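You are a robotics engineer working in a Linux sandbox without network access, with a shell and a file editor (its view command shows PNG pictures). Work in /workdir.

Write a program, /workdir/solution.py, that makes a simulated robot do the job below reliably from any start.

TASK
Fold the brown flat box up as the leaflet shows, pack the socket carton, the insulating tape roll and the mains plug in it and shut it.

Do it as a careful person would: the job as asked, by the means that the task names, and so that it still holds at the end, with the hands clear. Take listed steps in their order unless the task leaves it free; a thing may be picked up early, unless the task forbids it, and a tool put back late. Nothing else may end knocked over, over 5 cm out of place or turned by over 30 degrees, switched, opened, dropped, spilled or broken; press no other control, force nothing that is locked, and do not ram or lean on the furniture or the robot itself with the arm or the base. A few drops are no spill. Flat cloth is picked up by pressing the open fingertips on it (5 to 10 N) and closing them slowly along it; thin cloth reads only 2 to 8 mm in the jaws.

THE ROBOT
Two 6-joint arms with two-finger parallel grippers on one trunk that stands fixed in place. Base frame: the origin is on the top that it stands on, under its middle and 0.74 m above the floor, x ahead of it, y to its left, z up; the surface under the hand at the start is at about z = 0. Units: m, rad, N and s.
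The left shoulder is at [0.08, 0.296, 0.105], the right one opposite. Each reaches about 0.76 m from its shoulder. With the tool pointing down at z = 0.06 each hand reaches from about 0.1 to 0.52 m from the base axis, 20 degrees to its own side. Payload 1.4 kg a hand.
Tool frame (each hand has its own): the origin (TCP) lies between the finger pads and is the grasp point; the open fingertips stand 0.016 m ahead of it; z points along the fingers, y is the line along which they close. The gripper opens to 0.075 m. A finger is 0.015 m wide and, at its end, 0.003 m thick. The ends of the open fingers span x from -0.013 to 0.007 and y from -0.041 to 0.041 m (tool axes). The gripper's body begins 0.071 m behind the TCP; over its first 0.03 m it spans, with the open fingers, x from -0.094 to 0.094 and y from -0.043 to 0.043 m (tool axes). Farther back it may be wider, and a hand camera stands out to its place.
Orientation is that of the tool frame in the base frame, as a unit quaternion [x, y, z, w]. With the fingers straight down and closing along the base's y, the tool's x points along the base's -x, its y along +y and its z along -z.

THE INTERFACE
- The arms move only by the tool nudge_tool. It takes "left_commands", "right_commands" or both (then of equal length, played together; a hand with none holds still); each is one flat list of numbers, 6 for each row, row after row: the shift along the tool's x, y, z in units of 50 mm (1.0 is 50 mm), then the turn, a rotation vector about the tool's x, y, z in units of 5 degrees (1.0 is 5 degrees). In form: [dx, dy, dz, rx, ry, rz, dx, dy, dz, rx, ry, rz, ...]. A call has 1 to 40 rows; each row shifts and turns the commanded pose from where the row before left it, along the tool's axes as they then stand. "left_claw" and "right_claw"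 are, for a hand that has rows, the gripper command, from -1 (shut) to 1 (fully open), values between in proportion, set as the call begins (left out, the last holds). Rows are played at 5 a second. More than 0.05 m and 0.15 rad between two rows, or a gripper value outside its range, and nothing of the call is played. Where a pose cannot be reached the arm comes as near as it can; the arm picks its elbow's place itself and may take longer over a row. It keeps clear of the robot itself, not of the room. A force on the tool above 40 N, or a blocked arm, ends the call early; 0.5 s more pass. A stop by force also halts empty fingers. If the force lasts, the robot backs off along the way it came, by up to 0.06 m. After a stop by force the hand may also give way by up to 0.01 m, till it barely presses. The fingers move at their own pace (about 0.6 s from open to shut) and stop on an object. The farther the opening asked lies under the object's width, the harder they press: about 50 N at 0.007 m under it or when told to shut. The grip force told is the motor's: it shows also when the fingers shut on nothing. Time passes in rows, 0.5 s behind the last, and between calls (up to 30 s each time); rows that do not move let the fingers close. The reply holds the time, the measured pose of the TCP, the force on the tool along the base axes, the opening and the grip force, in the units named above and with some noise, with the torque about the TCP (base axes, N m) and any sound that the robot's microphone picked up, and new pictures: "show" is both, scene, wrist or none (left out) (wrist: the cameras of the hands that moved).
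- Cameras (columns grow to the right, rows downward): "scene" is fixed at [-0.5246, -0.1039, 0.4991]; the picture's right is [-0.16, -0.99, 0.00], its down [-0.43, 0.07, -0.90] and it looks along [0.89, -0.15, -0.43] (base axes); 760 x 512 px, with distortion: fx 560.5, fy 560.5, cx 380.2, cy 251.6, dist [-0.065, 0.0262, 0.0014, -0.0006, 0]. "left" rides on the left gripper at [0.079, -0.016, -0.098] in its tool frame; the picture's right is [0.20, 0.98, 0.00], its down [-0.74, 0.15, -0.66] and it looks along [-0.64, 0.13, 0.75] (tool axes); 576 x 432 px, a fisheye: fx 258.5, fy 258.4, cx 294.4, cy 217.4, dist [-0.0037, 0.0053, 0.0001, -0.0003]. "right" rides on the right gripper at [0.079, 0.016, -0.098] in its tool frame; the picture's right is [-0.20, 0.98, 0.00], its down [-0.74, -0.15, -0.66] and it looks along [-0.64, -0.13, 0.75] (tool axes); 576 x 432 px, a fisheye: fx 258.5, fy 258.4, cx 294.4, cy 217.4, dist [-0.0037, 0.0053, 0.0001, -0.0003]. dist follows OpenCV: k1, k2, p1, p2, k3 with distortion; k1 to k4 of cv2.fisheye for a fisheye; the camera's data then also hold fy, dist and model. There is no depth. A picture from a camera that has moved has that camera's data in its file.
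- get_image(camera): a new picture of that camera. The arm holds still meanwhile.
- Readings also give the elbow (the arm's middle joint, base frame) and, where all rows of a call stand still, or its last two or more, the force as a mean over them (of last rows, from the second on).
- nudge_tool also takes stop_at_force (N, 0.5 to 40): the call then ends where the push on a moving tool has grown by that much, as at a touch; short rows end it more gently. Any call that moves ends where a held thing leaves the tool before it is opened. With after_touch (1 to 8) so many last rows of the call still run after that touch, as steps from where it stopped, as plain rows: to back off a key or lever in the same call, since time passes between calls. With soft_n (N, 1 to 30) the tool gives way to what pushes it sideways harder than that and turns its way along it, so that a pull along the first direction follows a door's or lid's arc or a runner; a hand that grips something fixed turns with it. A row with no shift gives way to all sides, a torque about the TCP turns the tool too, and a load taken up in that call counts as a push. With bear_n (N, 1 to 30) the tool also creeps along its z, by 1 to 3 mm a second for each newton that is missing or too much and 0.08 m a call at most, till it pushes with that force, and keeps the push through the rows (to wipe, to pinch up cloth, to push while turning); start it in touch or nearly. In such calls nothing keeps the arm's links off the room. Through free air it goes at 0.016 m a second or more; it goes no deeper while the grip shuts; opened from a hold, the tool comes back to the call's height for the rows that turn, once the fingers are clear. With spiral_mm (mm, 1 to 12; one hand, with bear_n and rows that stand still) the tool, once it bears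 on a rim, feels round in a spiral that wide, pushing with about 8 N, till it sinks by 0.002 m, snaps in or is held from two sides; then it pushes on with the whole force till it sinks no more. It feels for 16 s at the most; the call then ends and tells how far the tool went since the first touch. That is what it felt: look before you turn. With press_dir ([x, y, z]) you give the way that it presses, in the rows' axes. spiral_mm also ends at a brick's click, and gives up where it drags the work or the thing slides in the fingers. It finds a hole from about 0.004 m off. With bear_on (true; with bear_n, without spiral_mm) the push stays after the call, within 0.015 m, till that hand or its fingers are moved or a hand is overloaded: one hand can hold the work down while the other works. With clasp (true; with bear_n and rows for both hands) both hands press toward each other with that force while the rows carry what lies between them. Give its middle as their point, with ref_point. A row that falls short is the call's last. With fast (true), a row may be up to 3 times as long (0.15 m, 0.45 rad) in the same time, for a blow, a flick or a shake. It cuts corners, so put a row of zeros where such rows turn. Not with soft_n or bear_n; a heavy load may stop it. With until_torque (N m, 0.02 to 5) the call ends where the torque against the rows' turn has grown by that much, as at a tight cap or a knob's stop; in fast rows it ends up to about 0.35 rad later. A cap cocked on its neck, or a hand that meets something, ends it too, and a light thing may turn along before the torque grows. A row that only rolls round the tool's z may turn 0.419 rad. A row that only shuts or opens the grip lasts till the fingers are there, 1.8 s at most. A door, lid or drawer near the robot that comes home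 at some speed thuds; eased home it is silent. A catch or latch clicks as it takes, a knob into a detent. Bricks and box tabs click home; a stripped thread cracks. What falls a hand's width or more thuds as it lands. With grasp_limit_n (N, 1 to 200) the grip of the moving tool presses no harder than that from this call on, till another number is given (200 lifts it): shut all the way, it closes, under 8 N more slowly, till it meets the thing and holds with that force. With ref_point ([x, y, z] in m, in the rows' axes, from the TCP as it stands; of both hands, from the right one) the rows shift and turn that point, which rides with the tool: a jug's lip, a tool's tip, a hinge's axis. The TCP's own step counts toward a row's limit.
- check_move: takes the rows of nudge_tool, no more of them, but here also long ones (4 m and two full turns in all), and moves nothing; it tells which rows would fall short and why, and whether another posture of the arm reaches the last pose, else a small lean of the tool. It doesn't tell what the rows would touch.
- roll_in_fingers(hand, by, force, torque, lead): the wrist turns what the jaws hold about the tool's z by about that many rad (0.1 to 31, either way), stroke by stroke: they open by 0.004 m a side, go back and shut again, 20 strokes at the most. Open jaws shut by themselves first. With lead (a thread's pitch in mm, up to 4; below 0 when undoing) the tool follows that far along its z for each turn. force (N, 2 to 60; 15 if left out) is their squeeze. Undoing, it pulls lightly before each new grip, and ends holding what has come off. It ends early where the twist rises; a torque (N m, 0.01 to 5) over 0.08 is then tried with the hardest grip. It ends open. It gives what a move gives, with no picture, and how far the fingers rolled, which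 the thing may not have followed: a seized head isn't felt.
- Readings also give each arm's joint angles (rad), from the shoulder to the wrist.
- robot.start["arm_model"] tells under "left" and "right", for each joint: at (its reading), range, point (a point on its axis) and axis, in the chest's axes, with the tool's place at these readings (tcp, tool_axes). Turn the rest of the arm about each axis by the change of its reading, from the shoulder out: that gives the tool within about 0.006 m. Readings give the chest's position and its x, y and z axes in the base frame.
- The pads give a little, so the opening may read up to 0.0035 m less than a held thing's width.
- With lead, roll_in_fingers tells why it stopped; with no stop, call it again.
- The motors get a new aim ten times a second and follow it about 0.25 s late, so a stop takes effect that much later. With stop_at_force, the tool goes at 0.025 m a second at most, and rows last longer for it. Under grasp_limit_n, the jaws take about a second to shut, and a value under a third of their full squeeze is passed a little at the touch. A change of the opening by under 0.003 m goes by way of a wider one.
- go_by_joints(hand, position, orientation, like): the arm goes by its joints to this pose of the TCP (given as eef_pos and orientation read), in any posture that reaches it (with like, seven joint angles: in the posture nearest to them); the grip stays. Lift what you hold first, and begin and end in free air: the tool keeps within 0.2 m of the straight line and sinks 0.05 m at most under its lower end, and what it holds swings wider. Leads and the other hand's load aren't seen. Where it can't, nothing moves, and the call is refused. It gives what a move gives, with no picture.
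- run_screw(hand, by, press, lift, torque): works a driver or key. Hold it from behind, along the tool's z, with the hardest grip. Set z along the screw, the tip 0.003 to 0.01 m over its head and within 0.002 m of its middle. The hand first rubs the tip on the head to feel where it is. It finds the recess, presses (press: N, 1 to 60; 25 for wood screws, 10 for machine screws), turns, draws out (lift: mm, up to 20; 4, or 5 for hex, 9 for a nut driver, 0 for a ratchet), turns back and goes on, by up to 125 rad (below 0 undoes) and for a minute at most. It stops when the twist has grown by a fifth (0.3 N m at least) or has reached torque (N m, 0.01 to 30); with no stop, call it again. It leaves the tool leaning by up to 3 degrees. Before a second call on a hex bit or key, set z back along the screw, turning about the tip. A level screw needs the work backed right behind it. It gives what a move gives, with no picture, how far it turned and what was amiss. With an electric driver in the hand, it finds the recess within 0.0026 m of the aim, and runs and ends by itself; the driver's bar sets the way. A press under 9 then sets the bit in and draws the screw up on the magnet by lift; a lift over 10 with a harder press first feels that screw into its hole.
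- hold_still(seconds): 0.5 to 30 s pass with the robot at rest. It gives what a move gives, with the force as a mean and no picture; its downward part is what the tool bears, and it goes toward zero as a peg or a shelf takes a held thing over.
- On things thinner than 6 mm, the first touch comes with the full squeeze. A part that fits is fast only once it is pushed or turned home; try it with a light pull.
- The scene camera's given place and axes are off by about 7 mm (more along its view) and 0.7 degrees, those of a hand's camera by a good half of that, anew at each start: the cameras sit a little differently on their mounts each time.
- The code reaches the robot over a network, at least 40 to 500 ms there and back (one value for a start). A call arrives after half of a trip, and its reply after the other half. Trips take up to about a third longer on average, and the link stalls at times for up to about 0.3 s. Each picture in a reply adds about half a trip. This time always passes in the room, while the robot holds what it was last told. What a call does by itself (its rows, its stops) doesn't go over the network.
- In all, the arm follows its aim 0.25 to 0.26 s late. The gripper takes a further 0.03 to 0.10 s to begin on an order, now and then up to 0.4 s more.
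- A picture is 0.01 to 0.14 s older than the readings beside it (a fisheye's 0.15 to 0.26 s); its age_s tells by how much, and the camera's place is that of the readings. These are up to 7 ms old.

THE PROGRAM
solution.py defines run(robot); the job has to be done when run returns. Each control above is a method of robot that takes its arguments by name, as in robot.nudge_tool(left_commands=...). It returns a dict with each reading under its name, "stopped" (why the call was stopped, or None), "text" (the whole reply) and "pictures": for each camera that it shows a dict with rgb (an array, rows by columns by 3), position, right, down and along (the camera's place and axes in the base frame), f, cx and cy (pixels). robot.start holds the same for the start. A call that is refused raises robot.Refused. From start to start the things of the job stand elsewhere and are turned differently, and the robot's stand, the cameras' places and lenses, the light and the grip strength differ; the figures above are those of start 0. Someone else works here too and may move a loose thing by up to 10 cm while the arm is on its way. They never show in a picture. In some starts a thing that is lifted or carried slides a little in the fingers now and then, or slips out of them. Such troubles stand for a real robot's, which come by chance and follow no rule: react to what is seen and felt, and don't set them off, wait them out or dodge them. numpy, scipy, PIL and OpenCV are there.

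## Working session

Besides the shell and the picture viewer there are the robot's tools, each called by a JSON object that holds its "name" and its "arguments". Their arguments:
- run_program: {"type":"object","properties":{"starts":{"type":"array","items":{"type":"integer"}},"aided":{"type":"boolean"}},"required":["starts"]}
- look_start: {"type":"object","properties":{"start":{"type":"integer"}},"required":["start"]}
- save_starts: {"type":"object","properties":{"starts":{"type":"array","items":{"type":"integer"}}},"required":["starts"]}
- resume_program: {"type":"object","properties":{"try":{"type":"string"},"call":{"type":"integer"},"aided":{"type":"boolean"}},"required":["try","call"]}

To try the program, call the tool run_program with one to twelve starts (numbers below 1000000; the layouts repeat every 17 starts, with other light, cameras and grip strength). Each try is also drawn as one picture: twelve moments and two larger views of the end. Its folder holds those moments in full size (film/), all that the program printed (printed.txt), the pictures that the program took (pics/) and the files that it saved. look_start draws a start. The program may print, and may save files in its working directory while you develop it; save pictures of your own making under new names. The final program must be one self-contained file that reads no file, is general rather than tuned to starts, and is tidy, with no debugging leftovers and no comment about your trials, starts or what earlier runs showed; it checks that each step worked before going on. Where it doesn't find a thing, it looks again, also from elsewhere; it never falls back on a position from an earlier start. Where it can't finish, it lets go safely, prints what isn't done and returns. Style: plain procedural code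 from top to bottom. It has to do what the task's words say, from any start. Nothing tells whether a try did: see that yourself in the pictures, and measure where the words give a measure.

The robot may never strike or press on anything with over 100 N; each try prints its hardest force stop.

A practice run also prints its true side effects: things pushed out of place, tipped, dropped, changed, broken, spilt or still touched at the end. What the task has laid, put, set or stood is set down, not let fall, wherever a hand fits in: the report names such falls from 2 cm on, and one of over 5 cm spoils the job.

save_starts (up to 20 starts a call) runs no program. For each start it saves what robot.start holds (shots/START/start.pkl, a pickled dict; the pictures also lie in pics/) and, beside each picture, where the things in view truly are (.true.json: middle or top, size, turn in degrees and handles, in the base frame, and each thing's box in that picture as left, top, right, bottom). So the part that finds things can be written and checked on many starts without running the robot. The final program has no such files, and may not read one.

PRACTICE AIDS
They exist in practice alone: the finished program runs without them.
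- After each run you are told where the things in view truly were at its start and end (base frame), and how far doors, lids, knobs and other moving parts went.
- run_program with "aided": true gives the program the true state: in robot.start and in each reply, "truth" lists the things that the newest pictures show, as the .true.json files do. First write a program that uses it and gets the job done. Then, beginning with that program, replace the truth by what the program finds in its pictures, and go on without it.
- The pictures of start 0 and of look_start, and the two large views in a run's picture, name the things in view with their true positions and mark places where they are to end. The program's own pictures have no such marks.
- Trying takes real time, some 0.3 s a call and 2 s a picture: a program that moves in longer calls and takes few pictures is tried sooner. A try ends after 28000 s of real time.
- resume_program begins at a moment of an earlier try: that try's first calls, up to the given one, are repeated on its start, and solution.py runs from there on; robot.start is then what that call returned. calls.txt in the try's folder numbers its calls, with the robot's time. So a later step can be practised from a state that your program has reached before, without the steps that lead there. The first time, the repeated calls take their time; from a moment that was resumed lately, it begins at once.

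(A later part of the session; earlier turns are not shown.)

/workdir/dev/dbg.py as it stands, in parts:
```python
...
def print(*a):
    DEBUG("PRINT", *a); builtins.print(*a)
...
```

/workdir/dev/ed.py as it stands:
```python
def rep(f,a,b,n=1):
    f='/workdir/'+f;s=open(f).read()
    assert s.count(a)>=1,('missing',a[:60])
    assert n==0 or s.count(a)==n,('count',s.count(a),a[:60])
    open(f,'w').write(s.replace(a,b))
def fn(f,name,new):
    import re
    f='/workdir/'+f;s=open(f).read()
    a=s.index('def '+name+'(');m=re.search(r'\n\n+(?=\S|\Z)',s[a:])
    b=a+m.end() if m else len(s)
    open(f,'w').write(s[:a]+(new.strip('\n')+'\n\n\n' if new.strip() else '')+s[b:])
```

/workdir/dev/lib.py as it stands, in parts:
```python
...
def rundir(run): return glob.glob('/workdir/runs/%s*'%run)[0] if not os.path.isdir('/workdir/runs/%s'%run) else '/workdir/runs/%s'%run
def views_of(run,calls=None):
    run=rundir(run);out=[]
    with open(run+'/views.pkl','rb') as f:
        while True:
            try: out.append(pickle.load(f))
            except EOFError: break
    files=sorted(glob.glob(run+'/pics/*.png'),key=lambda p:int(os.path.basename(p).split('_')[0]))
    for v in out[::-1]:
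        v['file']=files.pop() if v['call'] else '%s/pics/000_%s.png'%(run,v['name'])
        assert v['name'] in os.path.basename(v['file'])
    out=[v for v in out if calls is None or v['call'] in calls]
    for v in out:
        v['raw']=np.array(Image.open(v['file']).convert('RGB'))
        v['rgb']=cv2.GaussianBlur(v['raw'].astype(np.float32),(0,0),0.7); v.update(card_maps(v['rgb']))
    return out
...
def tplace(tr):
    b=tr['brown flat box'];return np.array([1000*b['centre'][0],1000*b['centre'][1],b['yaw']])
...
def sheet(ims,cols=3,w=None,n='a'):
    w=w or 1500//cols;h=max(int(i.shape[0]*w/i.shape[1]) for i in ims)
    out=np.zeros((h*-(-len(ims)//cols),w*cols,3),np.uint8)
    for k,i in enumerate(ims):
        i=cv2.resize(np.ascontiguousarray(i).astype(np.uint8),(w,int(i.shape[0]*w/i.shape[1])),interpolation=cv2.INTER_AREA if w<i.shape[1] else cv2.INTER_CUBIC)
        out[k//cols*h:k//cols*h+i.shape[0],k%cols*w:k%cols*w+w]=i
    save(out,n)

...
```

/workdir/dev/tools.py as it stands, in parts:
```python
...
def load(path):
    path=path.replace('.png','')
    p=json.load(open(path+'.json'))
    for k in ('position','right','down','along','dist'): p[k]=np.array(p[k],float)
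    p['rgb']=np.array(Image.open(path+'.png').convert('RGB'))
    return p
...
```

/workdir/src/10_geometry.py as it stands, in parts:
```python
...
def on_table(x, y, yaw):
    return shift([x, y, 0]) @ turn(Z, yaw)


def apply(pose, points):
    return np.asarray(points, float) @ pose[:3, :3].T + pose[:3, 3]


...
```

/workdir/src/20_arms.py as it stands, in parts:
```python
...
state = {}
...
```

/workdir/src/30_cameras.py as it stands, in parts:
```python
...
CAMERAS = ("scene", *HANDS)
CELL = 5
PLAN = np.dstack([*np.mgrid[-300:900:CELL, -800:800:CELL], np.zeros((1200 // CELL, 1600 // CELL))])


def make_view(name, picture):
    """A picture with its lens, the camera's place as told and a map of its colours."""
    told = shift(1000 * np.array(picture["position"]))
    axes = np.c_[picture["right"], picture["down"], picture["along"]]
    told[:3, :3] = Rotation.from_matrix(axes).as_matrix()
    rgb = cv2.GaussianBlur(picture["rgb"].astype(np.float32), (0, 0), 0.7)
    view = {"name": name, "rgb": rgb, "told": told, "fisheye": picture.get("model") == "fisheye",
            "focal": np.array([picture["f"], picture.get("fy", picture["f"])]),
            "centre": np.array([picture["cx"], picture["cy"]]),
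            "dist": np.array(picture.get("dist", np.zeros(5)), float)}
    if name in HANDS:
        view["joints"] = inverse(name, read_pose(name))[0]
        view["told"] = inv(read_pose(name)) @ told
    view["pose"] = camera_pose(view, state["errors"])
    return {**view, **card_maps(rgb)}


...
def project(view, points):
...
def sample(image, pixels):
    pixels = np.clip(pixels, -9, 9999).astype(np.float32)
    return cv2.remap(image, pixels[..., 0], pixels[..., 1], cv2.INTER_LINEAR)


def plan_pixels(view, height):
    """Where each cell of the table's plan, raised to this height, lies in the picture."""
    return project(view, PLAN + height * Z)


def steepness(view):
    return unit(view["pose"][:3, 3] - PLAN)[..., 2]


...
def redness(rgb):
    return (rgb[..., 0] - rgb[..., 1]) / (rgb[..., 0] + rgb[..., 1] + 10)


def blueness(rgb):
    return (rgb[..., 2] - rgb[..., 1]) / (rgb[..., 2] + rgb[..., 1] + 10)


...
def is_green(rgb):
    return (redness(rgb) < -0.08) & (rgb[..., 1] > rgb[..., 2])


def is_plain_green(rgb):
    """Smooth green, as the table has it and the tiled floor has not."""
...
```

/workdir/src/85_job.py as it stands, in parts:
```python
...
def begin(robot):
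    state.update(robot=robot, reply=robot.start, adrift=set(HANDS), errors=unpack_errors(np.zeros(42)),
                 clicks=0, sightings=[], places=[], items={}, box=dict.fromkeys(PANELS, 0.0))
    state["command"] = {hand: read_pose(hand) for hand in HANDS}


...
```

View /workdir/v/a.png

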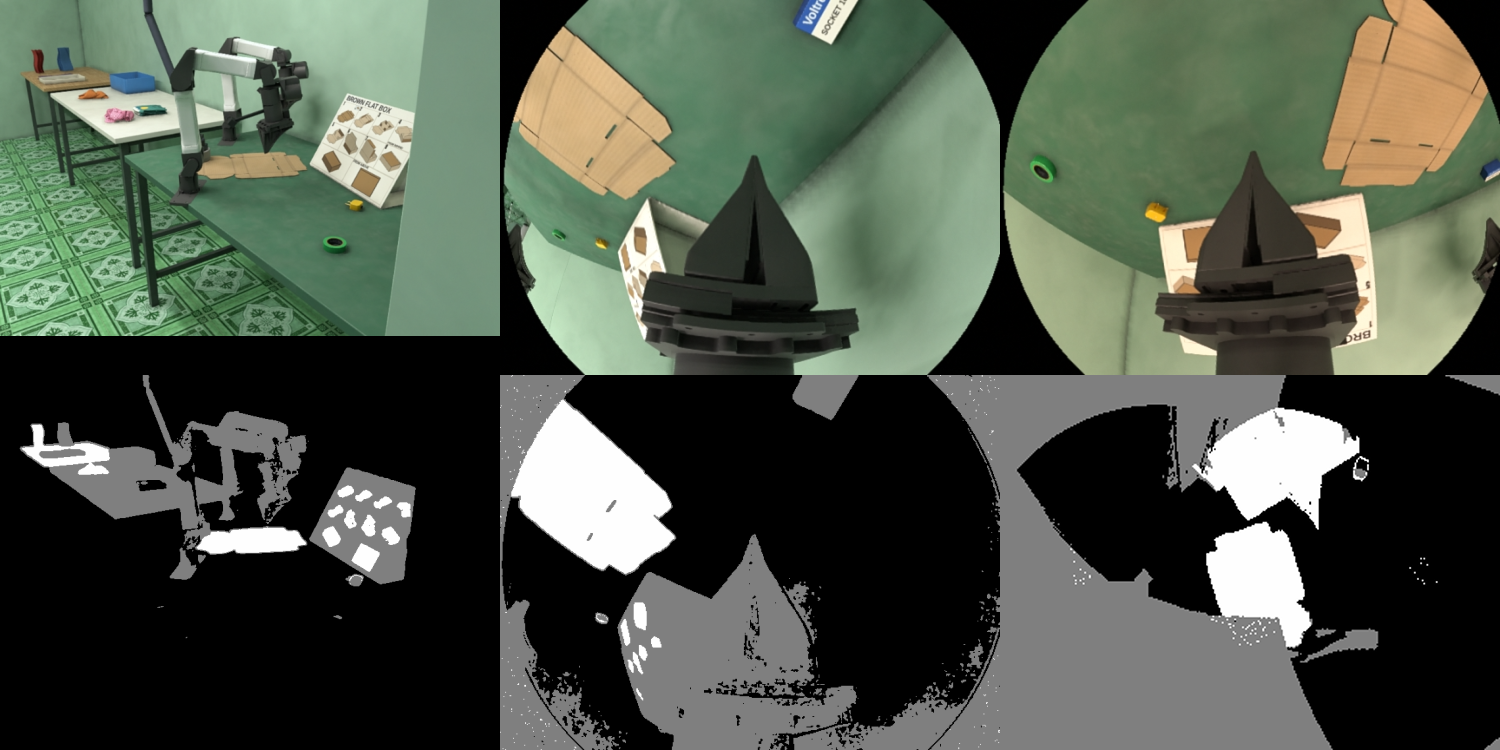

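```bash
cd /workdir && ls shots | tr '\n' ' '; ls shots/$(ls shots | head -1) shots/$(ls shots | head -1)/pics; ls dev; cat src/60_items.py; sed -n 1,58p src/55_fit.py
```

```text
0 1 10 11 12 13 14 15 16 17 18 19 2 20 21 22 23 24 25 26 27 28 29 3 30 31 32 33 34 4 5 51 6 68 7 8 9 shots/0:
pics
start.pkl

shots/0/pics:
000_left.json
000_left.png
000_left.true.json
000_right.json
000_right.png
000_right.true.json
000_scene.json
000_scene.png
000_scene.true.json
base0.py
base1.py
base2.py
blank.npy
clear.py
col.py
crops.py
d1.py
d2.py
d3.py
dbg.py
dbg_old.py
dry.py
e1.py
e2.py
e3.py
e4.py
e5.py
e6.py
ed.py
errfit.py
errfit2.py
exp.py
exp1.py
exp_lift.py
exp_views.py
kin.py
last
lib.py
peek.py
plans.py
plans2.py
pnp.py
pv.py
sight.pkl
src_old
steps.py
t1.py
t10.py
t11.py
t12.py
t2.py
t20.py
t21.py
t22.py
t23.py
t24.py
t25.py
t26.py
t27.py
t28.py
t29.py
t3.py
t4.py
t5.py
t6.py
t7.py
t8.py
t9.py
tools.py
track.py
# ---------------------------------------------------------------- seeing the three things

def rounded(length, width, radius, heights, x=0, y=0):
    """The corners of an upright prism whose outline is an oblong with round corners."""
    return np.array([(x + np.sign(cos(a)) * (length / 2 - radius) + radius * cos(a),
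                      y + np.sign(sin(a)) * (width / 2 - radius) + radius * sin(a), z)
                     for a in range(5, 360, 10) for z in heights])


CARTON, TAPE, PLUG = "socket carton", "tape roll", "mains plug"
SOLIDS = {
    CARTON: [rounded(56, 34, 1, (0, 26))],
    TAPE: [rounded(57, 57, 28.5, (0, 17))],
    PLUG: [rounded(32, 36, 6, (1, 19))] + [rounded(19, 4.5, 1, (8, 12), 25, y) for y in (-9.5, 9.5)],
}
HOLES = {TAPE: [rounded(41, 41, 20.5, (17,))]}


def has_colour(name, rgb):
    red, blue = redness(rgb), blueness(rgb)
    if name == CARTON:
        return (blue > 0.09) & (red < -0.1)
    if name == PLUG:
        return (blue < -0.34) & (red > -0.04) & (red < -0.35 * blue)
    return (red < -0.27) & (blue < -0.14) & (blue > 0.95 * red)


def mean_in_ring(plan, inner, outer):
    reach = outer // CELL
    distance = CELL * np.hypot(*np.mgrid[-reach:reach + 1, -reach:reach + 1])
    ring = ((distance >= inner) & (distance <= outer)).astype(np.float32)
    return cv2.filter2D(plan.astype(np.float32), -1, ring / ring.sum())


def spot_item(name, view):
    """How much each cell of the plan looks like this thing lying on the table or on card."""
    pixels = plan_pixels(view, SOLIDS[name][0][:, 2].max() - 2)
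    colour = sample(has_colour(name, view["rgb"]).astype(np.float32), pixels)
    ground = sample(is_plain_green(view["rgb"]) | (view["card"] > 0), pixels)
    if name == TAPE:
        likeness = mean_in_ring(colour, 20, 28) - mean_in_ring(colour, 0, 14)
    else:
        likeness = mean_in_ring(colour, 0, 17) if name == PLUG else 2 * mean_in_ring(colour, 0, 28)
    likeness -= 2 * mean_in_ring(colour, 50, 70)
    return likeness * np.minimum(2.5 * mean_in_ring(ground, 45, 65), 1) * (steepness(view) > 0.33)


def fit_item(name, view, near):
    """The x, y and yaw at which the thing's outline best covers its colours."""
    rgb = view["rgb"]
    own = has_colour(name, rgb)
    if name == CARTON:
        own |= (blueness(rgb) > -0.06) & (rgb[..., 1] > 110) | (blueness(rgb) > 0.02) & (redness(rgb) < -0.06)
    evidence = np.where(own, 1, -np.abs(view["card"]) / 2).astype(np.float32)

    def score(place):
        mask = np.zeros(own.shape, np.uint8)
        for value, parts in ((1, SOLIDS[name]), (0, HOLES.get(name, []))):
            for part in parts:
                pixels = np.round(8 * project(view, apply(on_table(*place), part))).astype(np.int32)
                cv2.fillConvexPoly(mask, cv2.convexHull(pixels), value, shift=3)
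        return cv2.mean(evidence, mask)[0] * cv2.countNonZero(mask)

    def climb(place):
        best = score(place)
        for step in (8, 4, 2, 1, 0.5):
            for change in np.tile(np.r_[np.eye(3), -np.eye(3)] * [step, step, 2 * step], (2, 1)):
                while score(place + change) > best:
                    place = place + change
                    best = score(place)
        return place

    yaws = {CARTON: range(0, 180, 45), TAPE: [0], PLUG: range(0, 360, 30)}[name]
    return max((climb(np.r_[near[:2], yaw]) for yaw in yaws), key=score)


def bare_table(views):
    """The cells of the plan that are table: smooth green patches, as dark as between the arms or round a thing."""
    between_arms = (np.abs(PLAN[..., 0] - 200) < 150) & (np.abs(PLAN[..., 1]) < 300)
    round_things = np.any([norm(PLAN[..., :2] - place[:2], axis=2) < 50 for place in state["items"].values()], axis=0)
    votes = np.zeros(PLAN.shape[:2])
    for view in views:
        pixels, plain, light = plan_pixels(view, 0), is_plain_green(view["rgb"]), view["rgb"][..., 1]
        count, patches = cv2.connectedComponents(plain, connectivity=4)
        under = sample(np.float32(patches), np.round(pixels)).astype(int)
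        if np.any(under[between_arms]):
            dark = light < 1.15 * np.median(sample(light, pixels)[between_arms & (under > 0)])
            is_table = np.bincount(patches.ravel(), dark.ravel()) > 0.3 * np.bincount(patches.ravel())
            is_table |= np.bincount(under[round_things], minlength=count) > 50
            vote = np.where(is_table[patches] & (plain > 0), 1, -0.4 * is_green(view["rgb"]))
            votes += sample(vote, pixels) * np.maximum(steepness(view) - 0.2, 0)**2
    return cv2.blur(np.sign(votes), (5, 5)) > 0


def card_mesh():
    """The panels as arrays: their rings for drawing, their bounding lines, and points along their edges."""
    rings, bounds, edges = [], [], []
    for index, (_, _, _, corners) in enumerate(PANELS.values()):
        corners = np.c_[cv2.convexHull(np.float32(corners))[:, 0], np.full(len(corners), 1.5)]
        ahead = np.roll(corners, -1, axis=0)
        ring = np.concatenate([np.linspace(a, b, 2 + int(norm(b - a) / 25))[:-1] for a, b in zip(corners, ahead)])
        rings.append([np.pad(ring, ((0, 28 - len(ring)), (0, 0)), "edge") + z * Z for z in (-1.5, 0, 1.5)])
        outward = np.cross(unit(ahead - corners), Z)
        bounds.append(np.resize(np.c_[outward[:, :2], -np.sum(outward * corners, axis=1)], (6, 3)))
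        points, directions = edge_points(corners, 6)
        edges.append(np.c_[np.full(len(points), index), points, directions])
    edges = np.concatenate(edges)
    return np.array(rings), np.array(bounds), edges[:, 0].astype(int), edges[:, 1:4], edges[:, 4:]


RINGS, BOUNDS, EDGE_PANEL, EDGE_POINT, EDGE_DIRECTION = card_mesh()


def cover_score(view, poses):
    """How much card colour the panels cover in the picture, less the green that they cover."""
    rings = RINGS @ poses[:, None, :3, :3].swapaxes(2, 3) + poses[:, None, None, :3, 3]
    mask = np.zeros(view["card"].shape, np.uint8)
    for ring in np.round(8 * project(view, rings)).astype(np.int32).reshape(-1, RINGS.shape[2], 2):
        cv2.fillPoly(mask, [ring], 1, shift=3)
    return cv2.mean(view["card"], mask)[0] * cv2.countNonZero(mask)


def edge_score(view, poses):
    """How well the panels' visible edges lie on steps of brightness."""
    eye, back = view["pose"][:3, 3], inv(poses)
    rotations = poses[EDGE_PANEL, :3, :3]
    points = (rotations @ EDGE_POINT[..., None])[..., 0] + poses[EDGE_PANEL, :3, 3]
    directions = (rotations @ EDGE_DIRECTION[..., None])[..., 0]
    near = (back[:, :3, :3] @ eye + back[:, :3, 3])[:, None]
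    far = (points + 4 * unit(eye - points)) @ back[:, :3, :3].swapaxes(1, 2) + back[:, None, :3, 3]
    part = (near[..., 2:] - 1.5) / (near[..., 2:] - far[..., 2:] + 1e-9)
    crossing = (near + part * (far - near))[..., :2] @ BOUNDS[..., :2].swapaxes(1, 2) + BOUNDS[:, None, :, 2]
    seen = ~np.any((crossing.max(axis=2) < 0) & (part[..., 0] > 0) & (part[..., 0] < 1), axis=0)
    faces = points[seen] + np.array([-1.5, 1.5])[:, None, None] * rotations[seen, :, 2]
    pixels = project(view, faces)
    along = unit(project(view, faces + directions[seen]) - pixels)
    slope = sample(view["slope"], pixels)
    across = np.abs(slope[..., 0] * along[..., 1] - slope[..., 1] * along[..., 0])
    lengthwise = np.abs(np.sum(slope[..., :2] * along, axis=-1))
    return np.sum(slope[..., 2] * (across / (across + lengthwise + 0.03) - 0.25))


def box_score(views, box):
    frame = on_table(box["x"], box["y"], box["yaw"])
    poses = frame @ np.array(list(panel_poses(box).values())[1:])
    score = 0
    for view in views:
        pixel_size = norm(view["pose"][:3, 3] - frame[:3, 3]) / view["focal"][0]
        score += cover_score(view, poses) * pixel_size + edge_score(view, poses) * 8 / max(pixel_size, 1)
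    return score
```

```bash
cd /workdir && cat > /tmp/a.py <<'E'
exec(open('/workdir/dev/lib.py').read())
import matplotlib; matplotlib.use('Agg')
runs={}
for d in sorted(glob.glob('/workdir/runs/0[789]*')):
    if os.path.exists(d+'/views.pkl') and os.path.exists(d+'/m0.pkl'): runs[d.split('start')[1]]=os.path.basename(d)
print(len(runs))
for s,r in runs.items():
    try: vs=views_of(r,range(1,45))
    except Exception as e: print(r,'x',e); continue
    out=r
    for cam in CAMERAS:
        C=[];G=[];T=[]
        for v in vs:
            if v['name']!=cam: continue
            rgb=v['rgb']
            if cam!='scene':
                G.append(rgb[300:400,240:340].reshape(-1,3))
            c=(v['card']>0)&(rgb[...,1]>70); C.append(rgb[cv2.erode(c.astype(np.uint8),np.ones((5,5)))>0])
            T.append(rgb[is_plain_green(rgb)>0])
        out+=' |'+cam[0]
        for n,A in (('c',C),('g',G)):
            if A:
                A=np.concatenate(A)
                if len(A): out+=' %s %3.0f r%.2f b%.2f'%(n,np.median(A[:,1]),np.median(redness(A)),np.median(blueness(A)))
    print(out)
E
sed -i '/matplotlib/d' /tmp/a.py; python3 /tmp/a.py
```

```text
26
082_start10 |s c 135 r0.09 b-0.18 |l c 141 r0.09 b-0.18 g  32 r-0.03 b-0.10 |r c 126 r0.11 b-0.19 g  34 r0.00 b-0.11
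082_start11 |s c 138 r0.10 b-0.17 |l c 135 r0.09 b-0.17 g  29 r-0.03 b-0.09 |r c 130 r0.08 b-0.16 g  33 r-0.04 b-0.06
082_start8 |s c 130 r0.07 b-0.16 |l c 132 r0.06 b-0.16 g  34 r-0.11 b-0.08 |r c 139 r0.07 b-0.16 g  35 r-0.03 b-0.07
082_start9 |s c 164 r0.07 b-0.13 |l c 134 r0.08 b-0.14 g  33 r-0.04 b-0.08 |r c 165 r0.07 b-0.14 g  48 r-0.06 b-0.05
090_start12 |s c 130 r0.09 b-0.16 |l c 115 r0.08 b-0.17 g  24 r-0.06 b-0.09 |r c 105 r0.09 b-0.16 g  25 r-0.01 b-0.07
082_start13 |s c 174 r0.10 b-0.18 |l c 171 r0.06 b-0.16 g  42 r-0.08 b-0.10 |r c 165 r0.07 b-0.16 g  45 r-0.03 b-0.08
093_start0 |s c 129 r0.07 b-0.18 |l c 157 r0.06 b-0.18 g  45 r-0.06 b-0.08 |r c 139 r0.07 b-0.18 g  50 r-0.02 b-0.08
083_start1 |s c 124 r0.09 b-0.17 |l c 122 r0.09 b-0.17 g  26 r-0.04 b-0.09 |r c 146 r0.08 b-0.16 g  40 r-0.01 b-0.07
083_start14 |s c 146 r0.07 b-0.19 |l c 144 r0.08 b-0.18 g  34 r-0.08 b-0.12 |r c 137 r0.06 b-0.17 g  41 r-0.04 b-0.07
090_start15 |s c 134 r0.08 b-0.18 |l c 158 r0.09 b-0.18 g  38 r-0.06 b-0.11 |r c 157 r0.09 b-0.19 g  40 r-0.02 b-0.11
083_start16 |s c 146 r0.07 b-0.17 |l c 147 r0.07 b-0.17 g  35 r-0.05 b-0.10 |r c 146 r0.05 b-0.16 g  41 r-0.10 b-0.08
083_start2 |s c 160 r0.07 b-0.15 |l c 157 r0.09 b-0.17 g  41 r-0.03 b-0.11 |r c 181 r0.06 b-0.14 g  53 r-0.05 b-0.06
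083_start3 |s c 123 r0.07 b-0.15 |l c 130 r0.08 b-0.16 g  30 r-0.03 b-0.09 |r c 124 r0.06 b-0.15 g  38 r-0.06 b-0.05
090_start21 |s c 131 r0.06 b-0.14 |l c 142 r0.05 b-0.13 g  33 r-0.10 b-0.06 |r c 146 r0.08 b-0.14 g  41 r-0.02 b-0.05
090_start23 |s c 145 r0.07 b-0.14 |l c 146 r0.07 b-0.16 g  33 r-0.06 b-0.08 |r c 144 r0.06 b-0.15 g  38 r-0.04 b-0.06
093_start34 |s c 146 r0.06 b-0.16 |l c 134 r0.06 b-0.15 g  36 r-0.08 b-0.07 |r c 139 r0.06 b-0.16 g  44 r-0.03 b-0.04
091_start35 |s c 137 r0.06 b-0.15 |l c 147 r0.07 b-0.15 g  34 r-0.07 b-0.08 |r c 131 r0.08 b-0.15 g  32 r-0.03 b-0.07
091_start36 |s c 131 r0.09 b-0.17 |l c 135 r0.09 b-0.17 g  31 r-0.02 b-0.09 |r c 138 r0.08 b-0.16 g  39 r-0.03 b-0.07
091_start37 |s c 136 r0.07 b-0.17 |l c 143 r0.07 b-0.17 g  35 r-0.05 b-0.10 |r c 122 r0.09 b-0.18 g  39 r-0.01 b-0.07
091_start39 |s c 147 r0.07 b-0.17 |l c 155 r0.08 b-0.18 g  36 r-0.05 b-0.11 |r c 158 r0.07 b-0.16 g  41 r-0.04 b-0.08
091_start41 |s c 129 r0.09 b-0.21 |l c 132 r0.09 b-0.19 g  30 r-0.04 b-0.13 |r c 136 r0.10 b-0.19 g  36 r-0.01 b-0.11
093_start42 |s c 155 r0.06 b-0.16 |l c 160 r0.07 b-0.17 g  41 r-0.09 b-0.10 |r c 152 r0.06 b-0.14 g  38 r-0.05 b-0.05
091_start43 |s c 138 r0.06 b-0.15 |l c 141 r0.05 b-0.14 g  32 r-0.08 b-0.07 |r c 127 r0.09 b-0.16 g  30 r-0.05 b-0.07
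091_start44 |s c 173 r0.08 b-0.16 |l c 151 r0.09 b-0.16 g  34 r-0.04 b-0.10 |r c 177 r0.08 b-0.16 g  49 r-0.02 b-0.08
091_start45 |s c 152 r0.08 b-0.17 |l c 176 r0.09 b-0.16 g  43 r-0.02 b-0.10 |r c 135 r0.08 b-0.17 g  35 r-0.04 b-0.08
093_start51 |s c 145 r0.07 b-0.16 |l c 159 r0.08 b-0.16 g  43 r-0.05 b-0.08 |r c 143 r0.13 b-0.20 g  42 r0.05 b-0.09
```

```bash
cd /workdir && cat > /tmp/a.py <<'E'
exec(open('/workdir/dev/lib.py').read())
from multiprocessing import Pool
runs={}
for d in sorted(glob.glob('/workdir/runs/0[789]*')):
    if os.path.exists(d+'/views.pkl') and os.path.exists(d+'/m0.pkl'): runs[d.split('start')[1]]=os.path.basename(d)
def f(r):
    vs=views_of(r,range(0,140))
    out=r.ljust(12);R=[]
    for cam in CAMERAS:
        C=[];T=[]
        for v in vs:
            if v['name']!=cam: continue
            rgb=cv2.blur(v['rgb'],(3,3));L=np.log(rgb[...,[0,2]]+1)-np.log(rgb[...,1:2]+1)
            tr=v['truth']
            if 'brown flat box' not in tr: continue
            pts=np.dstack([*np.mgrid[-80:80:5,-140:240:5],np.full((32,76),3)])
            px=project(v,apply(on_table(*tplace(tr)),pts));s=sample(rgb,px);l=sample(L,px)
            ok=(s[...,1]>80)&(blueness(s)<-0.1)&(redness(s)>0)
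            if ok.sum()>300: C.append(np.median(l[ok],0))
            ba=(np.abs(PLAN[..., 0] - 250) < 150) & (np.abs(PLAN[..., 1]) < 400)&(steepness(v)>0.45)
            px=plan_pixels(v,0);s=sample(rgb,px);l=sample(L,px)
            ok=ba&is_green(s)&(s[...,1]>40)
            if ok.sum()>300: T.append(np.median(l[ok],0))
        C=np.array(C);T=np.array(T)
        if len(C):
            out+=' |%s c %.2f±%.3f %.2f±%.3f t %.2f±%.3f %.2f t0 %.2f %.2f'%(cam[0],C[:,0].mean(),C[:,0].std(),C[:,1].mean(),C[:,1].std(),T[:,0].mean(),T[:,0].std(),T[:,1].mean(),*T[0])
            R.append([cam=='scene',*C.mean(0),*T.mean(0),*T[0]])
    return out,R
with Pool(8) as p: res=p.map(f,list(runs.values()))
for o,_ in res[::3]+res[-1:]: print(o)
R=np.array([x for _,r in res for x in r],float)
for k in (0,1):
    A=R[R[:,0]==k][:,1:];np.set_printoptions(precision=3)
    print(k,A.mean(0),A.std(0),'c-t',(A[:,:2]-A[:,2:4]).std(0),'c-t0',(A[:,:2]-A[:,4:]).std(0))
E
nproc; python3 /tmp/a.py
```

```text
2
Still running in the background as job /tmp/bash_jobs.1000/4ee189a87d31 (pid 13738).
```

```bash
free -m; ps aux --sort=-%cpu | head -12 | cut -c1-150; kill -- -$(cat /tmp/bash_jobs.1000/4ee189a87d31/pid)
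```

```text
               total        used        free      shared  buff/cache   available
Mem:            3984        1066        3004          13          75        2917
Swap:              0           0           0
USER       PID %CPU %MEM    VSZ   RSS TTY      STAT START   TIME COMMAND
root        51  0.3  0.0      0     0 ?        S    Dec22   2:41 [kswapd0]
root         1  0.3  0.3  67940 14532 ?        S<Ll Dec22   2:36 /process_api --firecracker-init --addr 0.0.0.0:2024 --max-ws-buffer-size 32768 --bloc
```

```bash
cd /workdir && sed -i 's/^with Pool(8) as p: res=p.map(f,list(runs.values()))/res=[f(r) for r in runs.values()]/; s/range(0,140)/range(0,50)/' /tmp/a.py && timeout 550 python3 /tmp/a.py
```

```text
Traceback (most recent call last):
  File "/tmp/a.py", line 29, in <module>
    res=[f(r) for r in runs.values()]
         ~^^^
  File "/tmp/a.py", line 26, in f
    out+=' |%s c %.2f±%.3f %.2f±%.3f t %.2f±%.3f %.2f t0 %.2f %.2f'%(cam[0],C[:,0].mean(),C[:,0].std(),C[:,1].mean(),C[:,1].std(),T[:,0].mean(),T[:,0].std(),T[:,1].mean(),*T[0])
                                                                                                                                  ~^^^^^
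IndexError: too many indices for array: array is 1-dimensional, but 2 were indexed
```

```bash
cd /workdir && sed -i 's/steepness(v)>0.45/steepness(v)>(0.45 if cam!="scene" else 0)/; s/if len(C):/if len(C) and len(T):/' /tmp/a.py && timeout 550 python3 /tmp/a.py
```

```text
082_start10  |s c 0.18±0.000 -0.37±0.000 t -0.32±0.000 -0.27 t0 -0.32 -0.27 |l c 0.19±0.002 -0.37±0.005 t -0.26±0.020 -0.25 t0 -0.25 -0.25 |r c 0.22±0.002 -0.39±0.006 t -0.28±0.022 -0.29 t0 -0.28 -0.29
082_start9   |s c 0.14±0.000 -0.27±0.000 t -0.36±0.000 -0.20 t0 -0.36 -0.20 |l c 0.17±0.002 -0.30±0.006 t -0.29±0.027 -0.19 t0 -0.27 -0.18 |r c 0.15±0.003 -0.28±0.013 t -0.33±0.014 -0.19 t0 -0.35 -0.19
093_start0   |s c 0.13±0.000 -0.38±0.000 t -0.42±0.000 -0.31 t0 -0.42 -0.31 |l c 0.12±0.001 -0.36±0.006 t -0.36±0.034 -0.28 t0 -0.36 -0.28 |r c 0.15±0.001 -0.38±0.007 t -0.37±0.031 -0.29 t0 -0.38 -0.30
090_start15  |s c 0.17±0.000 -0.38±0.000 t -0.32±0.000 -0.29 t0 -0.32 -0.29 |l c 0.19±0.002 -0.36±0.004 t -0.28±0.034 -0.27 t0 -0.22 -0.24 |r c 0.19±0.002 -0.39±0.006 t -0.34±0.007 -0.31 t0 -0.35 -0.32
083_start3   |s c 0.13±0.000 -0.32±0.000 t -0.35±0.000 -0.20 t0 -0.35 -0.20 |l c 0.17±0.001 -0.33±0.005 t -0.30±0.016 -0.21 t0 -0.30 -0.21 |r c 0.13±0.003 -0.31±0.004 t -0.36±0.019 -0.20 t0 -0.36 -0.20
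093_start34  |s c 0.12±0.000 -0.34±0.000 t -0.42±0.000 -0.26 t0 -0.42 -0.26 |l c 0.12±0.001 -0.31±0.007 t -0.37±0.038 -0.23 t0 -0.37 -0.22 |r c 0.12±0.001 -0.34±0.007 t -0.41±0.031 -0.25 t0 -0.42 -0.25
091_start37  |s c 0.14±0.000 -0.35±0.001 t -0.33±0.000 -0.23 t0 -0.33 -0.23 |l c 0.14±0.003 -0.35±0.010 t -0.30±0.013 -0.23 t0 -0.32 -0.23 |r c 0.18±0.003 -0.38±0.003 t -0.32±0.017 -0.27 t0 -0.32 -0.27
093_start42  |s c 0.13±0.000 -0.34±0.000 t -0.42±0.000 -0.26 t0 -0.42 -0.26 |l c 0.15±0.001 -0.35±0.008 t -0.28±0.022 -0.24 t0 -0.28 -0.23 |r c 0.11±0.003 -0.30±0.011 t -0.41±0.028 -0.23 t0 -0.42 -0.24
091_start45  |s c 0.17±0.000 -0.35±0.000 t -0.32±0.000 -0.26 t0 -0.32 -0.26 |l c 0.19±0.002 -0.33±0.006 t -0.27±0.016 -0.23 t0 -0.25 -0.22 |r c 0.17±0.002 -0.36±0.010 t -0.32±0.035 -0.27 t0 -0.33 -0.27
093_start51  |s c 0.14±0.000 -0.34±0.000 t -0.39±0.000 -0.26 t0 -0.39 -0.26 |l c 0.17±0.001 -0.32±0.008 t -0.32±0.033 -0.25 t0 -0.32 -0.25 |r c 0.28±0.002 -0.42±0.008 t -0.25±0.011 -0.35 t0 -0.24 -0.34
0 [ 0.159 -0.34  -0.323 -0.241 -0.316 -0.236] [0.032 0.032 0.038 0.036 0.047 0.037] c-t [0.025 0.015] c-t0 [0.035 0.019]
1 [ 0.153 -0.345 -0.346 -0.249 -0.346 -0.249] [0.025 0.034 0.038 0.034 0.038 0.034] c-t [0.022 0.013] c-t0 [0.022 0.013]
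```

{"name": "save_starts", "arguments": {"starts": [5100,5117,5134,5151,5168,5185,5202,5219,5236,5253,5270,5287,5304,5321,5338,5355,5372,5389,5406,5423]}}

```text
shots/5100: start.pkl, pics/000_scene.true.json, pics/000_right.true.json, pics/000_left.true.json
shots/5117: start.pkl, pics/000_scene.true.json, pics/000_right.true.json, pics/000_left.true.json
shots/5134: start.pkl, pics/000_scene.true.json, pics/000_right.true.json, pics/000_left.true.json
shots/5151: start.pkl, pics/000_scene.true.json, pics/000_right.true.json, pics/000_left.true.json
shots/5168: start.pkl, pics/000_scene.true.json, pics/000_right.true.json, pics/000_left.true.json
shots/5185: start.pkl, pics/000_scene.true.json, pics/000_right.true.json, pics/000_left.true.json
shots/5202: start.pkl, pics/000_scene.true.json, pics/000_right.true.json, pics/000_left.true.json
shots/5219: start.pkl, pics/000_scene.true.json, pics/000_right.true.json, pics/000_left.true.json
shots/5236: start.pkl, pics/000_scene.true.json, pics/000_right.true.json, pics/000_left.true.json
shots/5253: start.pkl, pics/000_scene.true.json, pics/000_right.true.json, pics/000_left.true.json
shots/5270: start.pkl, pics/000_scene.true.json, pics/000_right.true.json, pics/000_left.true.json
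shots/5287: start.pkl, pics/000_scene.true.json, pics/000_right.true.json, pics/000_left.true.json
shots/5304: start.pkl, pics/000_scene.true.json, pics/000_right.true.json, pics/000_left.true.json
shots/5321: start.pkl, pics/000_scene.true.json, pics/000_right.true.json, pics/000_left.true.json
shots/5338: start.pkl, pics/000_scene.true.json, pics/000_right.true.json, pics/000_left.true.json
shots/5355: start.pkl, pics/000_scene.true.json, pics/000_right.true.json, pics/000_left.true.json
shots/5372: start.pkl, pics/000_scene.true.json, pics/000_right.true.json, pics/000_left.true.json
shots/5389: start.pkl, pics/000_scene.true.json, pics/000_right.true.json, pics/000_left.true.json
shots/5406: start.pkl, pics/000_scene.true.json, pics/000_right.true.json, pics/000_left.true.json
shots/5423: start.pkl, pics/000_scene.true.json, pics/000_right.true.json, pics/000_left.true.json
```

{"name": "save_starts", "arguments": {"starts": [5440,5457,5474,5491,5508,5525,5542,5559,5576,5593,5610,5627,5644,5661,5678,5695,5712,5729,5746,5763]}}

```text
shots/5440: start.pkl, pics/000_scene.true.json, pics/000_right.true.json, pics/000_left.true.json
shots/5457: start.pkl, pics/000_scene.true.json, pics/000_right.true.json, pics/000_left.true.json
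shots/5474: start.pkl, pics/000_scene.true.json, pics/000_right.true.json, pics/000_left.true.json
shots/5491: start.pkl, pics/000_scene.true.json, pics/000_right.true.json, pics/000_left.true.json
shots/5508: start.pkl, pics/000_scene.true.json, pics/000_right.true.json, pics/000_left.true.json
shots/5525: start.pkl, pics/000_scene.true.json, pics/000_right.true.json, pics/000_left.true.json
shots/5542: start.pkl, pics/000_scene.true.json, pics/000_right.true.json, pics/000_left.true.json
shots/5559: start.pkl, pics/000_scene.true.json, pics/000_right.true.json, pics/000_left.true.json
shots/5576: start.pkl, pics/000_scene.true.json, pics/000_right.true.json, pics/000_left.true.json
shots/5593: start.pkl, pics/000_scene.true.json, pics/000_right.true.json, pics/000_left.true.json
shots/5610: start.pkl, pics/000_scene.true.json, pics/000_right.true.json, pics/000_left.true.json
shots/5627: start.pkl, pics/000_scene.true.json, pics/000_right.true.json, pics/000_left.true.json
shots/5644: start.pkl, pics/000_scene.true.json, pics/000_right.true.json, pics/000_left.true.json
shots/5661: start.pkl, pics/000_scene.true.json, pics/000_right.true.json, pics/000_left.true.json
shots/5678: start.pkl, pics/000_scene.true.json, pics/000_right.true.json, pics/000_left.true.json
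shots/5695: start.pkl, pics/000_scene.true.json, pics/000_right.true.json, pics/000_left.true.json
shots/5712: start.pkl, pics/000_scene.true.json, pics/000_right.true.json, pics/000_left.true.json
shots/5729: start.pkl, pics/000_scene.true.json, pics/000_right.true.json, pics/000_left.true.json
shots/5746: start.pkl, pics/000_scene.true.json, pics/000_right.true.json, pics/000_left.true.json
shots/5763: start.pkl, pics/000_scene.true.json, pics/000_right.true.json, pics/000_left.true.json
```

```bash
cd /workdir && cat > /tmp/a.py <<'E'
exec(open('/workdir/dev/lib.py').read())
S=[0,34,51,68]+list(range(5100,5764,17))
ims=[]
for cam in CAMERAS:
    R=[]
    for s in S:
        rgb=cv2.GaussianBlur(np.array(Image.open(f'shots/{s}/pics/000_{cam}.png').convert('RGB')).astype(np.float32),(0,0),0.7)
        L=np.log(rgb+1);rb=L[...,0]-L[...,2];t=L[...,[0,2]]-L[...,1:2]
        c=(rb>0.33)&(rb<0.9)&(t[...,0]>0)&(rgb[...,1]>80)
        w=(rb<0.33)&(rgb[...,1]>190)&(t[...,0]>-0.1)&(rgb.max(2)<253)
        g=is_green(rgb)&(rgb[...,1]>40)
        m=lambda k:np.median(t[k],0) if k.sum()>200 else [np.nan]*2
        R.append([s,c.sum(),*m(c),w.sum(),*m(w),*m(g),np.median(rgb[c][:,1]) if c.any() else 0])
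    R=np.array(R);np.set_printoptions(precision=2)
    print(cam);k=7 if cam=='left' else 2
    o=np.argsort(R[:,k]);print(R[np.r_[o[:3],o[22],o[-3:]]]);print(np.nanstd(R,0),np.nanmin(R,0),np.nanmax(R,0),sep='\n')
sheet([np.array(Image.open(f'shots/{s}/pics/000_{c}.png').convert('RGB')) for s in (5100,5117) for c in CAMERAS])
E
python3 /tmp/a.py 2>&1 | grep -v Warn
```

```text
scene
[[ 5406.   24823.       0.1     -0.33 21998.      -0.03    -0.09    -0.31    -0.22   129.2 ]
 [ 5474.    9959.       0.11    -0.33 19200.      -0.04    -0.07    -0.3     -0.2    142.41]
 [ 5287.   16655.       0.11    -0.33 13467.      -0.02    -0.07    -0.35    -0.23   148.36]
 [ 5559.    8364.       0.15    -0.34 10691.      -0.      -0.08    -0.23    -0.2    130.46]
 [ 5270.   19030.       0.21    -0.39 32970.       0.04    -0.12    -0.27    -0.32   132.27]
 [ 5593.   20159.       0.22    -0.37 32774.      -0.08    -0.18    -0.27    -0.32   151.05]
 [ 5491.   21562.       0.24    -0.46 33301.      -0.08    -0.26    -0.29    -0.41   120.46]]
[1561.72 6837.55    0.03    0.03 6734.45    0.02    0.04    0.04    0.05   13.64]
[   0.   5379.      0.1    -0.46 8221.     -0.08   -0.26   -0.39   -0.41   92.12]
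[ 5763.   33644.       0.24    -0.29 35254.       0.04    -0.02    -0.23    -0.17   167.47]
left
[[ 5457.     926.       0.11    -0.33  7231.      -0.05    -0.05    -0.36    -0.2    135.01]
 [ 5321.     588.       0.13    -0.28  6331.      -0.02    -0.08    -0.34    -0.18   158.68]
 [ 5474.     925.       0.13    -0.32  4836.      -0.02    -0.09    -0.33    -0.21   148.5 ]
 [ 5610.     964.       0.18    -0.34  4657.       0.02    -0.09    -0.3     -0.25   127.47]
 [ 5491.    5976.       0.09    -0.28  3913.       0.07    -0.14    -0.27    -0.31   118.07]
 [ 5168.    2014.       0.15    -0.31  4343.       0.04    -0.15    -0.27    -0.3    136.82]
 [ 5270.   10495.       0.09    -0.27  3047.       0.08    -0.13    -0.26    -0.34   113.69]]
[1561.72 1620.46    0.03    0.03 1161.12    0.03    0.03    0.02    0.04   18.19]
[  0.   503.     0.09  -0.39   0.    -0.05  -0.17  -0.36  -0.34  89.74]
[ 5763.   10495.       0.2     -0.27  7231.       0.08    -0.04    -0.26    -0.16   173.  ]
right
[[ 5321.   62925.       0.07    -0.28 21211.      -0.06    -0.04    -0.44    -0.19   138.88]
 [ 5695.    4516.       0.08    -0.3   1537.      -0.09     0.      -0.49    -0.11   114.55]
 [ 5117.   68097.       0.1     -0.34 22663.      -0.03    -0.08    -0.41    -0.25   148.03]
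 [ 5355.   68321.       0.16    -0.34 19830.       0.02    -0.09    -0.35    -0.24   128.72]
 [ 5270.   78271.       0.21    -0.4  19737.       0.06    -0.13    -0.31    -0.31   131.31]
 [ 5593.   79107.       0.23    -0.39  8129.       0.08    -0.14    -0.29    -0.31   149.49]
 [   51.   77399.       0.28    -0.42 12821.       0.14    -0.17    -0.24    -0.34   136.99]]
[ 1561.72 10630.92     0.04     0.03  4270.21     0.03     0.03     0.04     0.04    12.29]
[   0.   4516.      0.07   -0.42 1537.     -0.09   -0.17   -0.49   -0.34  110.84]
[ 5763.   79107.       0.28    -0.28 22663.       0.14     0.      -0.24    -0.11   167.78]
```

View /workdir/v/a.png

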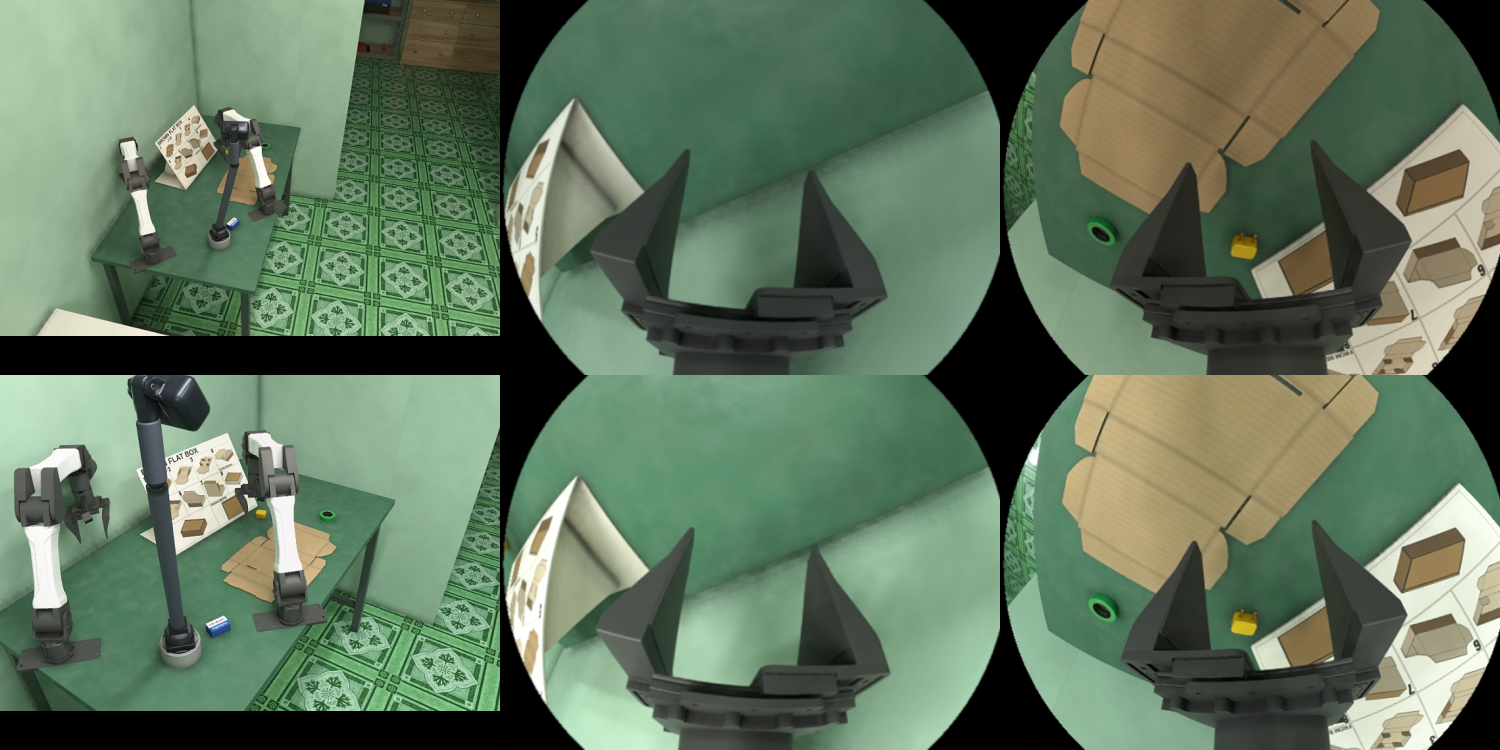

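```bash
cd /workdir && cat > /tmp/p.py <<'E'
exec(open('/workdir/dev/ed.py').read())
rep('src/30_cameras.py','''def make_view(name, picture):''','''def without_cast(name, rgb):
    """The picture less its camera's colour cast, which is judged roughly by the green and then finely by the card."""
    tints, casts = np.log((rgb + 1) / (rgb[..., 1:2] + 1))[rgb[..., 1] > 50], state["casts"].setdefault(name, [])
    rough = np.median(tints[tints[:, 0] < max(-0.05, np.quantile(tints[:, 0], 0.1))], axis=0) - GREEN_TINT
    card = tints[np.all(np.abs(tints - rough - CARD_TINT) < (0.15, 1, 0.1), axis=1)]
    if len(card) > 3000 and len(casts) < 15:
        casts.append(np.median(card, axis=0) - CARD_TINT)
    return np.float32(np.minimum(rgb * np.exp(-np.median(casts or [rough], axis=0)), 255))


def make_view(name, picture):''')
rep('src/30_cameras.py','''rgb = cv2.GaussianBlur(picture["rgb"].astype(np.float32), (0, 0), 0.7)''','''rgb = without_cast(name, cv2.GaussianBlur(picture["rgb"].astype(np.float32), (0, 0), 0.7))''')
rep('src/30_cameras.py','''CELL = 5
''','''GREEN_TINT, CARD_TINT = np.log([(0.73, 1, 0.79), (1.17, 1, 0.71)])
CELL = 5
''')
rep('src/85_job.py','clicks=0, sightings','clicks=0, casts={}, sightings')
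rep('dev/lib.py','''v['rgb']=cv2.GaussianBlur(v['raw'].astype(np.float32),(0,0),0.7);''','''v['rgb']=without_cast(v['name'],cv2.GaussianBlur(v['raw'].astype(np.float32),(0,0),0.7));''')
rep('dev/lib.py','''    run=rundir(run);out=[]''','''    run=rundir(run);out=[];state['casts']={}''')
E
python3 /tmp/p.py; cat > /tmp/a.py <<'E'
exec(open('/workdir/dev/lib.py').read())
S=sorted(int(s) for s in os.listdir('shots'))
for cam in CAMERAS:
    R=[]
    for s in S:
        st=pickle.load(open(f'shots/{s}/start.pkl','rb'));state['reply']=st;state['casts']={}
        v=make_view(cam,st['pictures'][cam])
        tr={}
        for c in CAMERAS:
            j=json.load(open(f'shots/{s}/pics/000_{c}.true.json'));j=j if isinstance(j,list) else j['things']
            tr.update({t['name']:t for t in j})
        if 'brown flat box' not in tr: continue
        pts=np.dstack([*np.mgrid[-70:70:3,-120:220:3],np.full((47,114),3)])
        px=project(v,apply(on_table(*tplace(tr)),pts));a=sample(v['rgb'],px).reshape(-1,3);b=sample(st['pictures'][cam]['rgb'].astype(np.float32),px).reshape(-1,3)
        ok=(b[:,1]>70)&(b[:,0]>1.18*b[:,2])&(b[:,0]>0.95*b[:,1])
        if ok.sum()>300:
            f=lambda a:np.median(np.log((a[ok]+1)/(a[ok][:,1:2]+1)),0)[[0,2]]
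            R.append([s,len(state['casts'][cam]),*f(b),*f(a)])
    R=np.array(R);print(cam,len(R),R[:,1].mean(),R[:,2:].std(0).round(3),R[:,2:].mean(0))
    e=np.abs(R[:,4:]-CARD_TINT[[0,2]]).max(1);print(R[np.argsort(-e)[:4]]);e=np.abs(R[:,2:4]-CARD_TINT[[0,2]]).max(1);print(R[np.argsort(-e)[:3]])
E
python3 /tmp/a.py
```

```text
scene 77 1.0 [0.03 0.04 0.   0.01] [ 0.15 -0.35  0.16 -0.34]
[[  68.      1.      0.12   -0.33    0.16   -0.32]
 [5100.      1.      0.18   -0.37    0.17   -0.32]
 [5185.      1.      0.14   -0.35    0.15   -0.32]
 [5542.      1.      0.18   -0.42    0.15   -0.33]]
[[5491.      1.      0.25   -0.46    0.16   -0.34]
 [  33.      1.      0.14   -0.26    0.16   -0.34]
 [5542.      1.      0.18   -0.42    0.15   -0.33]]
left 6 1.0 [0.03 0.04 0.   0.01] [ 0.14 -0.3   0.16 -0.34]
[[20.    1.    0.09 -0.28  0.16 -0.35]
 [33.    1.    0.12 -0.23  0.16 -0.34]
 [16.    1.    0.14 -0.34  0.16 -0.34]
 [28.    1.    0.16 -0.29  0.16 -0.34]]
[[33.    1.    0.12 -0.23  0.16 -0.34]
 [20.    1.    0.09 -0.28  0.16 -0.35]
 [28.    1.    0.16 -0.29  0.16 -0.34]]
right 61 1.0 [0.04 0.04 0.   0.  ] [ 0.15 -0.36  0.16 -0.34]
[[  15.      1.      0.18   -0.41    0.16   -0.35]
 [5746.      1.      0.14   -0.33    0.16   -0.34]
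 [  32.      1.      0.19   -0.39    0.16   -0.35]
 [   6.      1.      0.11   -0.3     0.16   -0.34]]
[[5695.      1.      0.02   -0.21    0.16   -0.34]
 [  51.      1.      0.28   -0.42    0.16   -0.34]
 [5321.      1.      0.07   -0.28    0.16   -0.34]]
```

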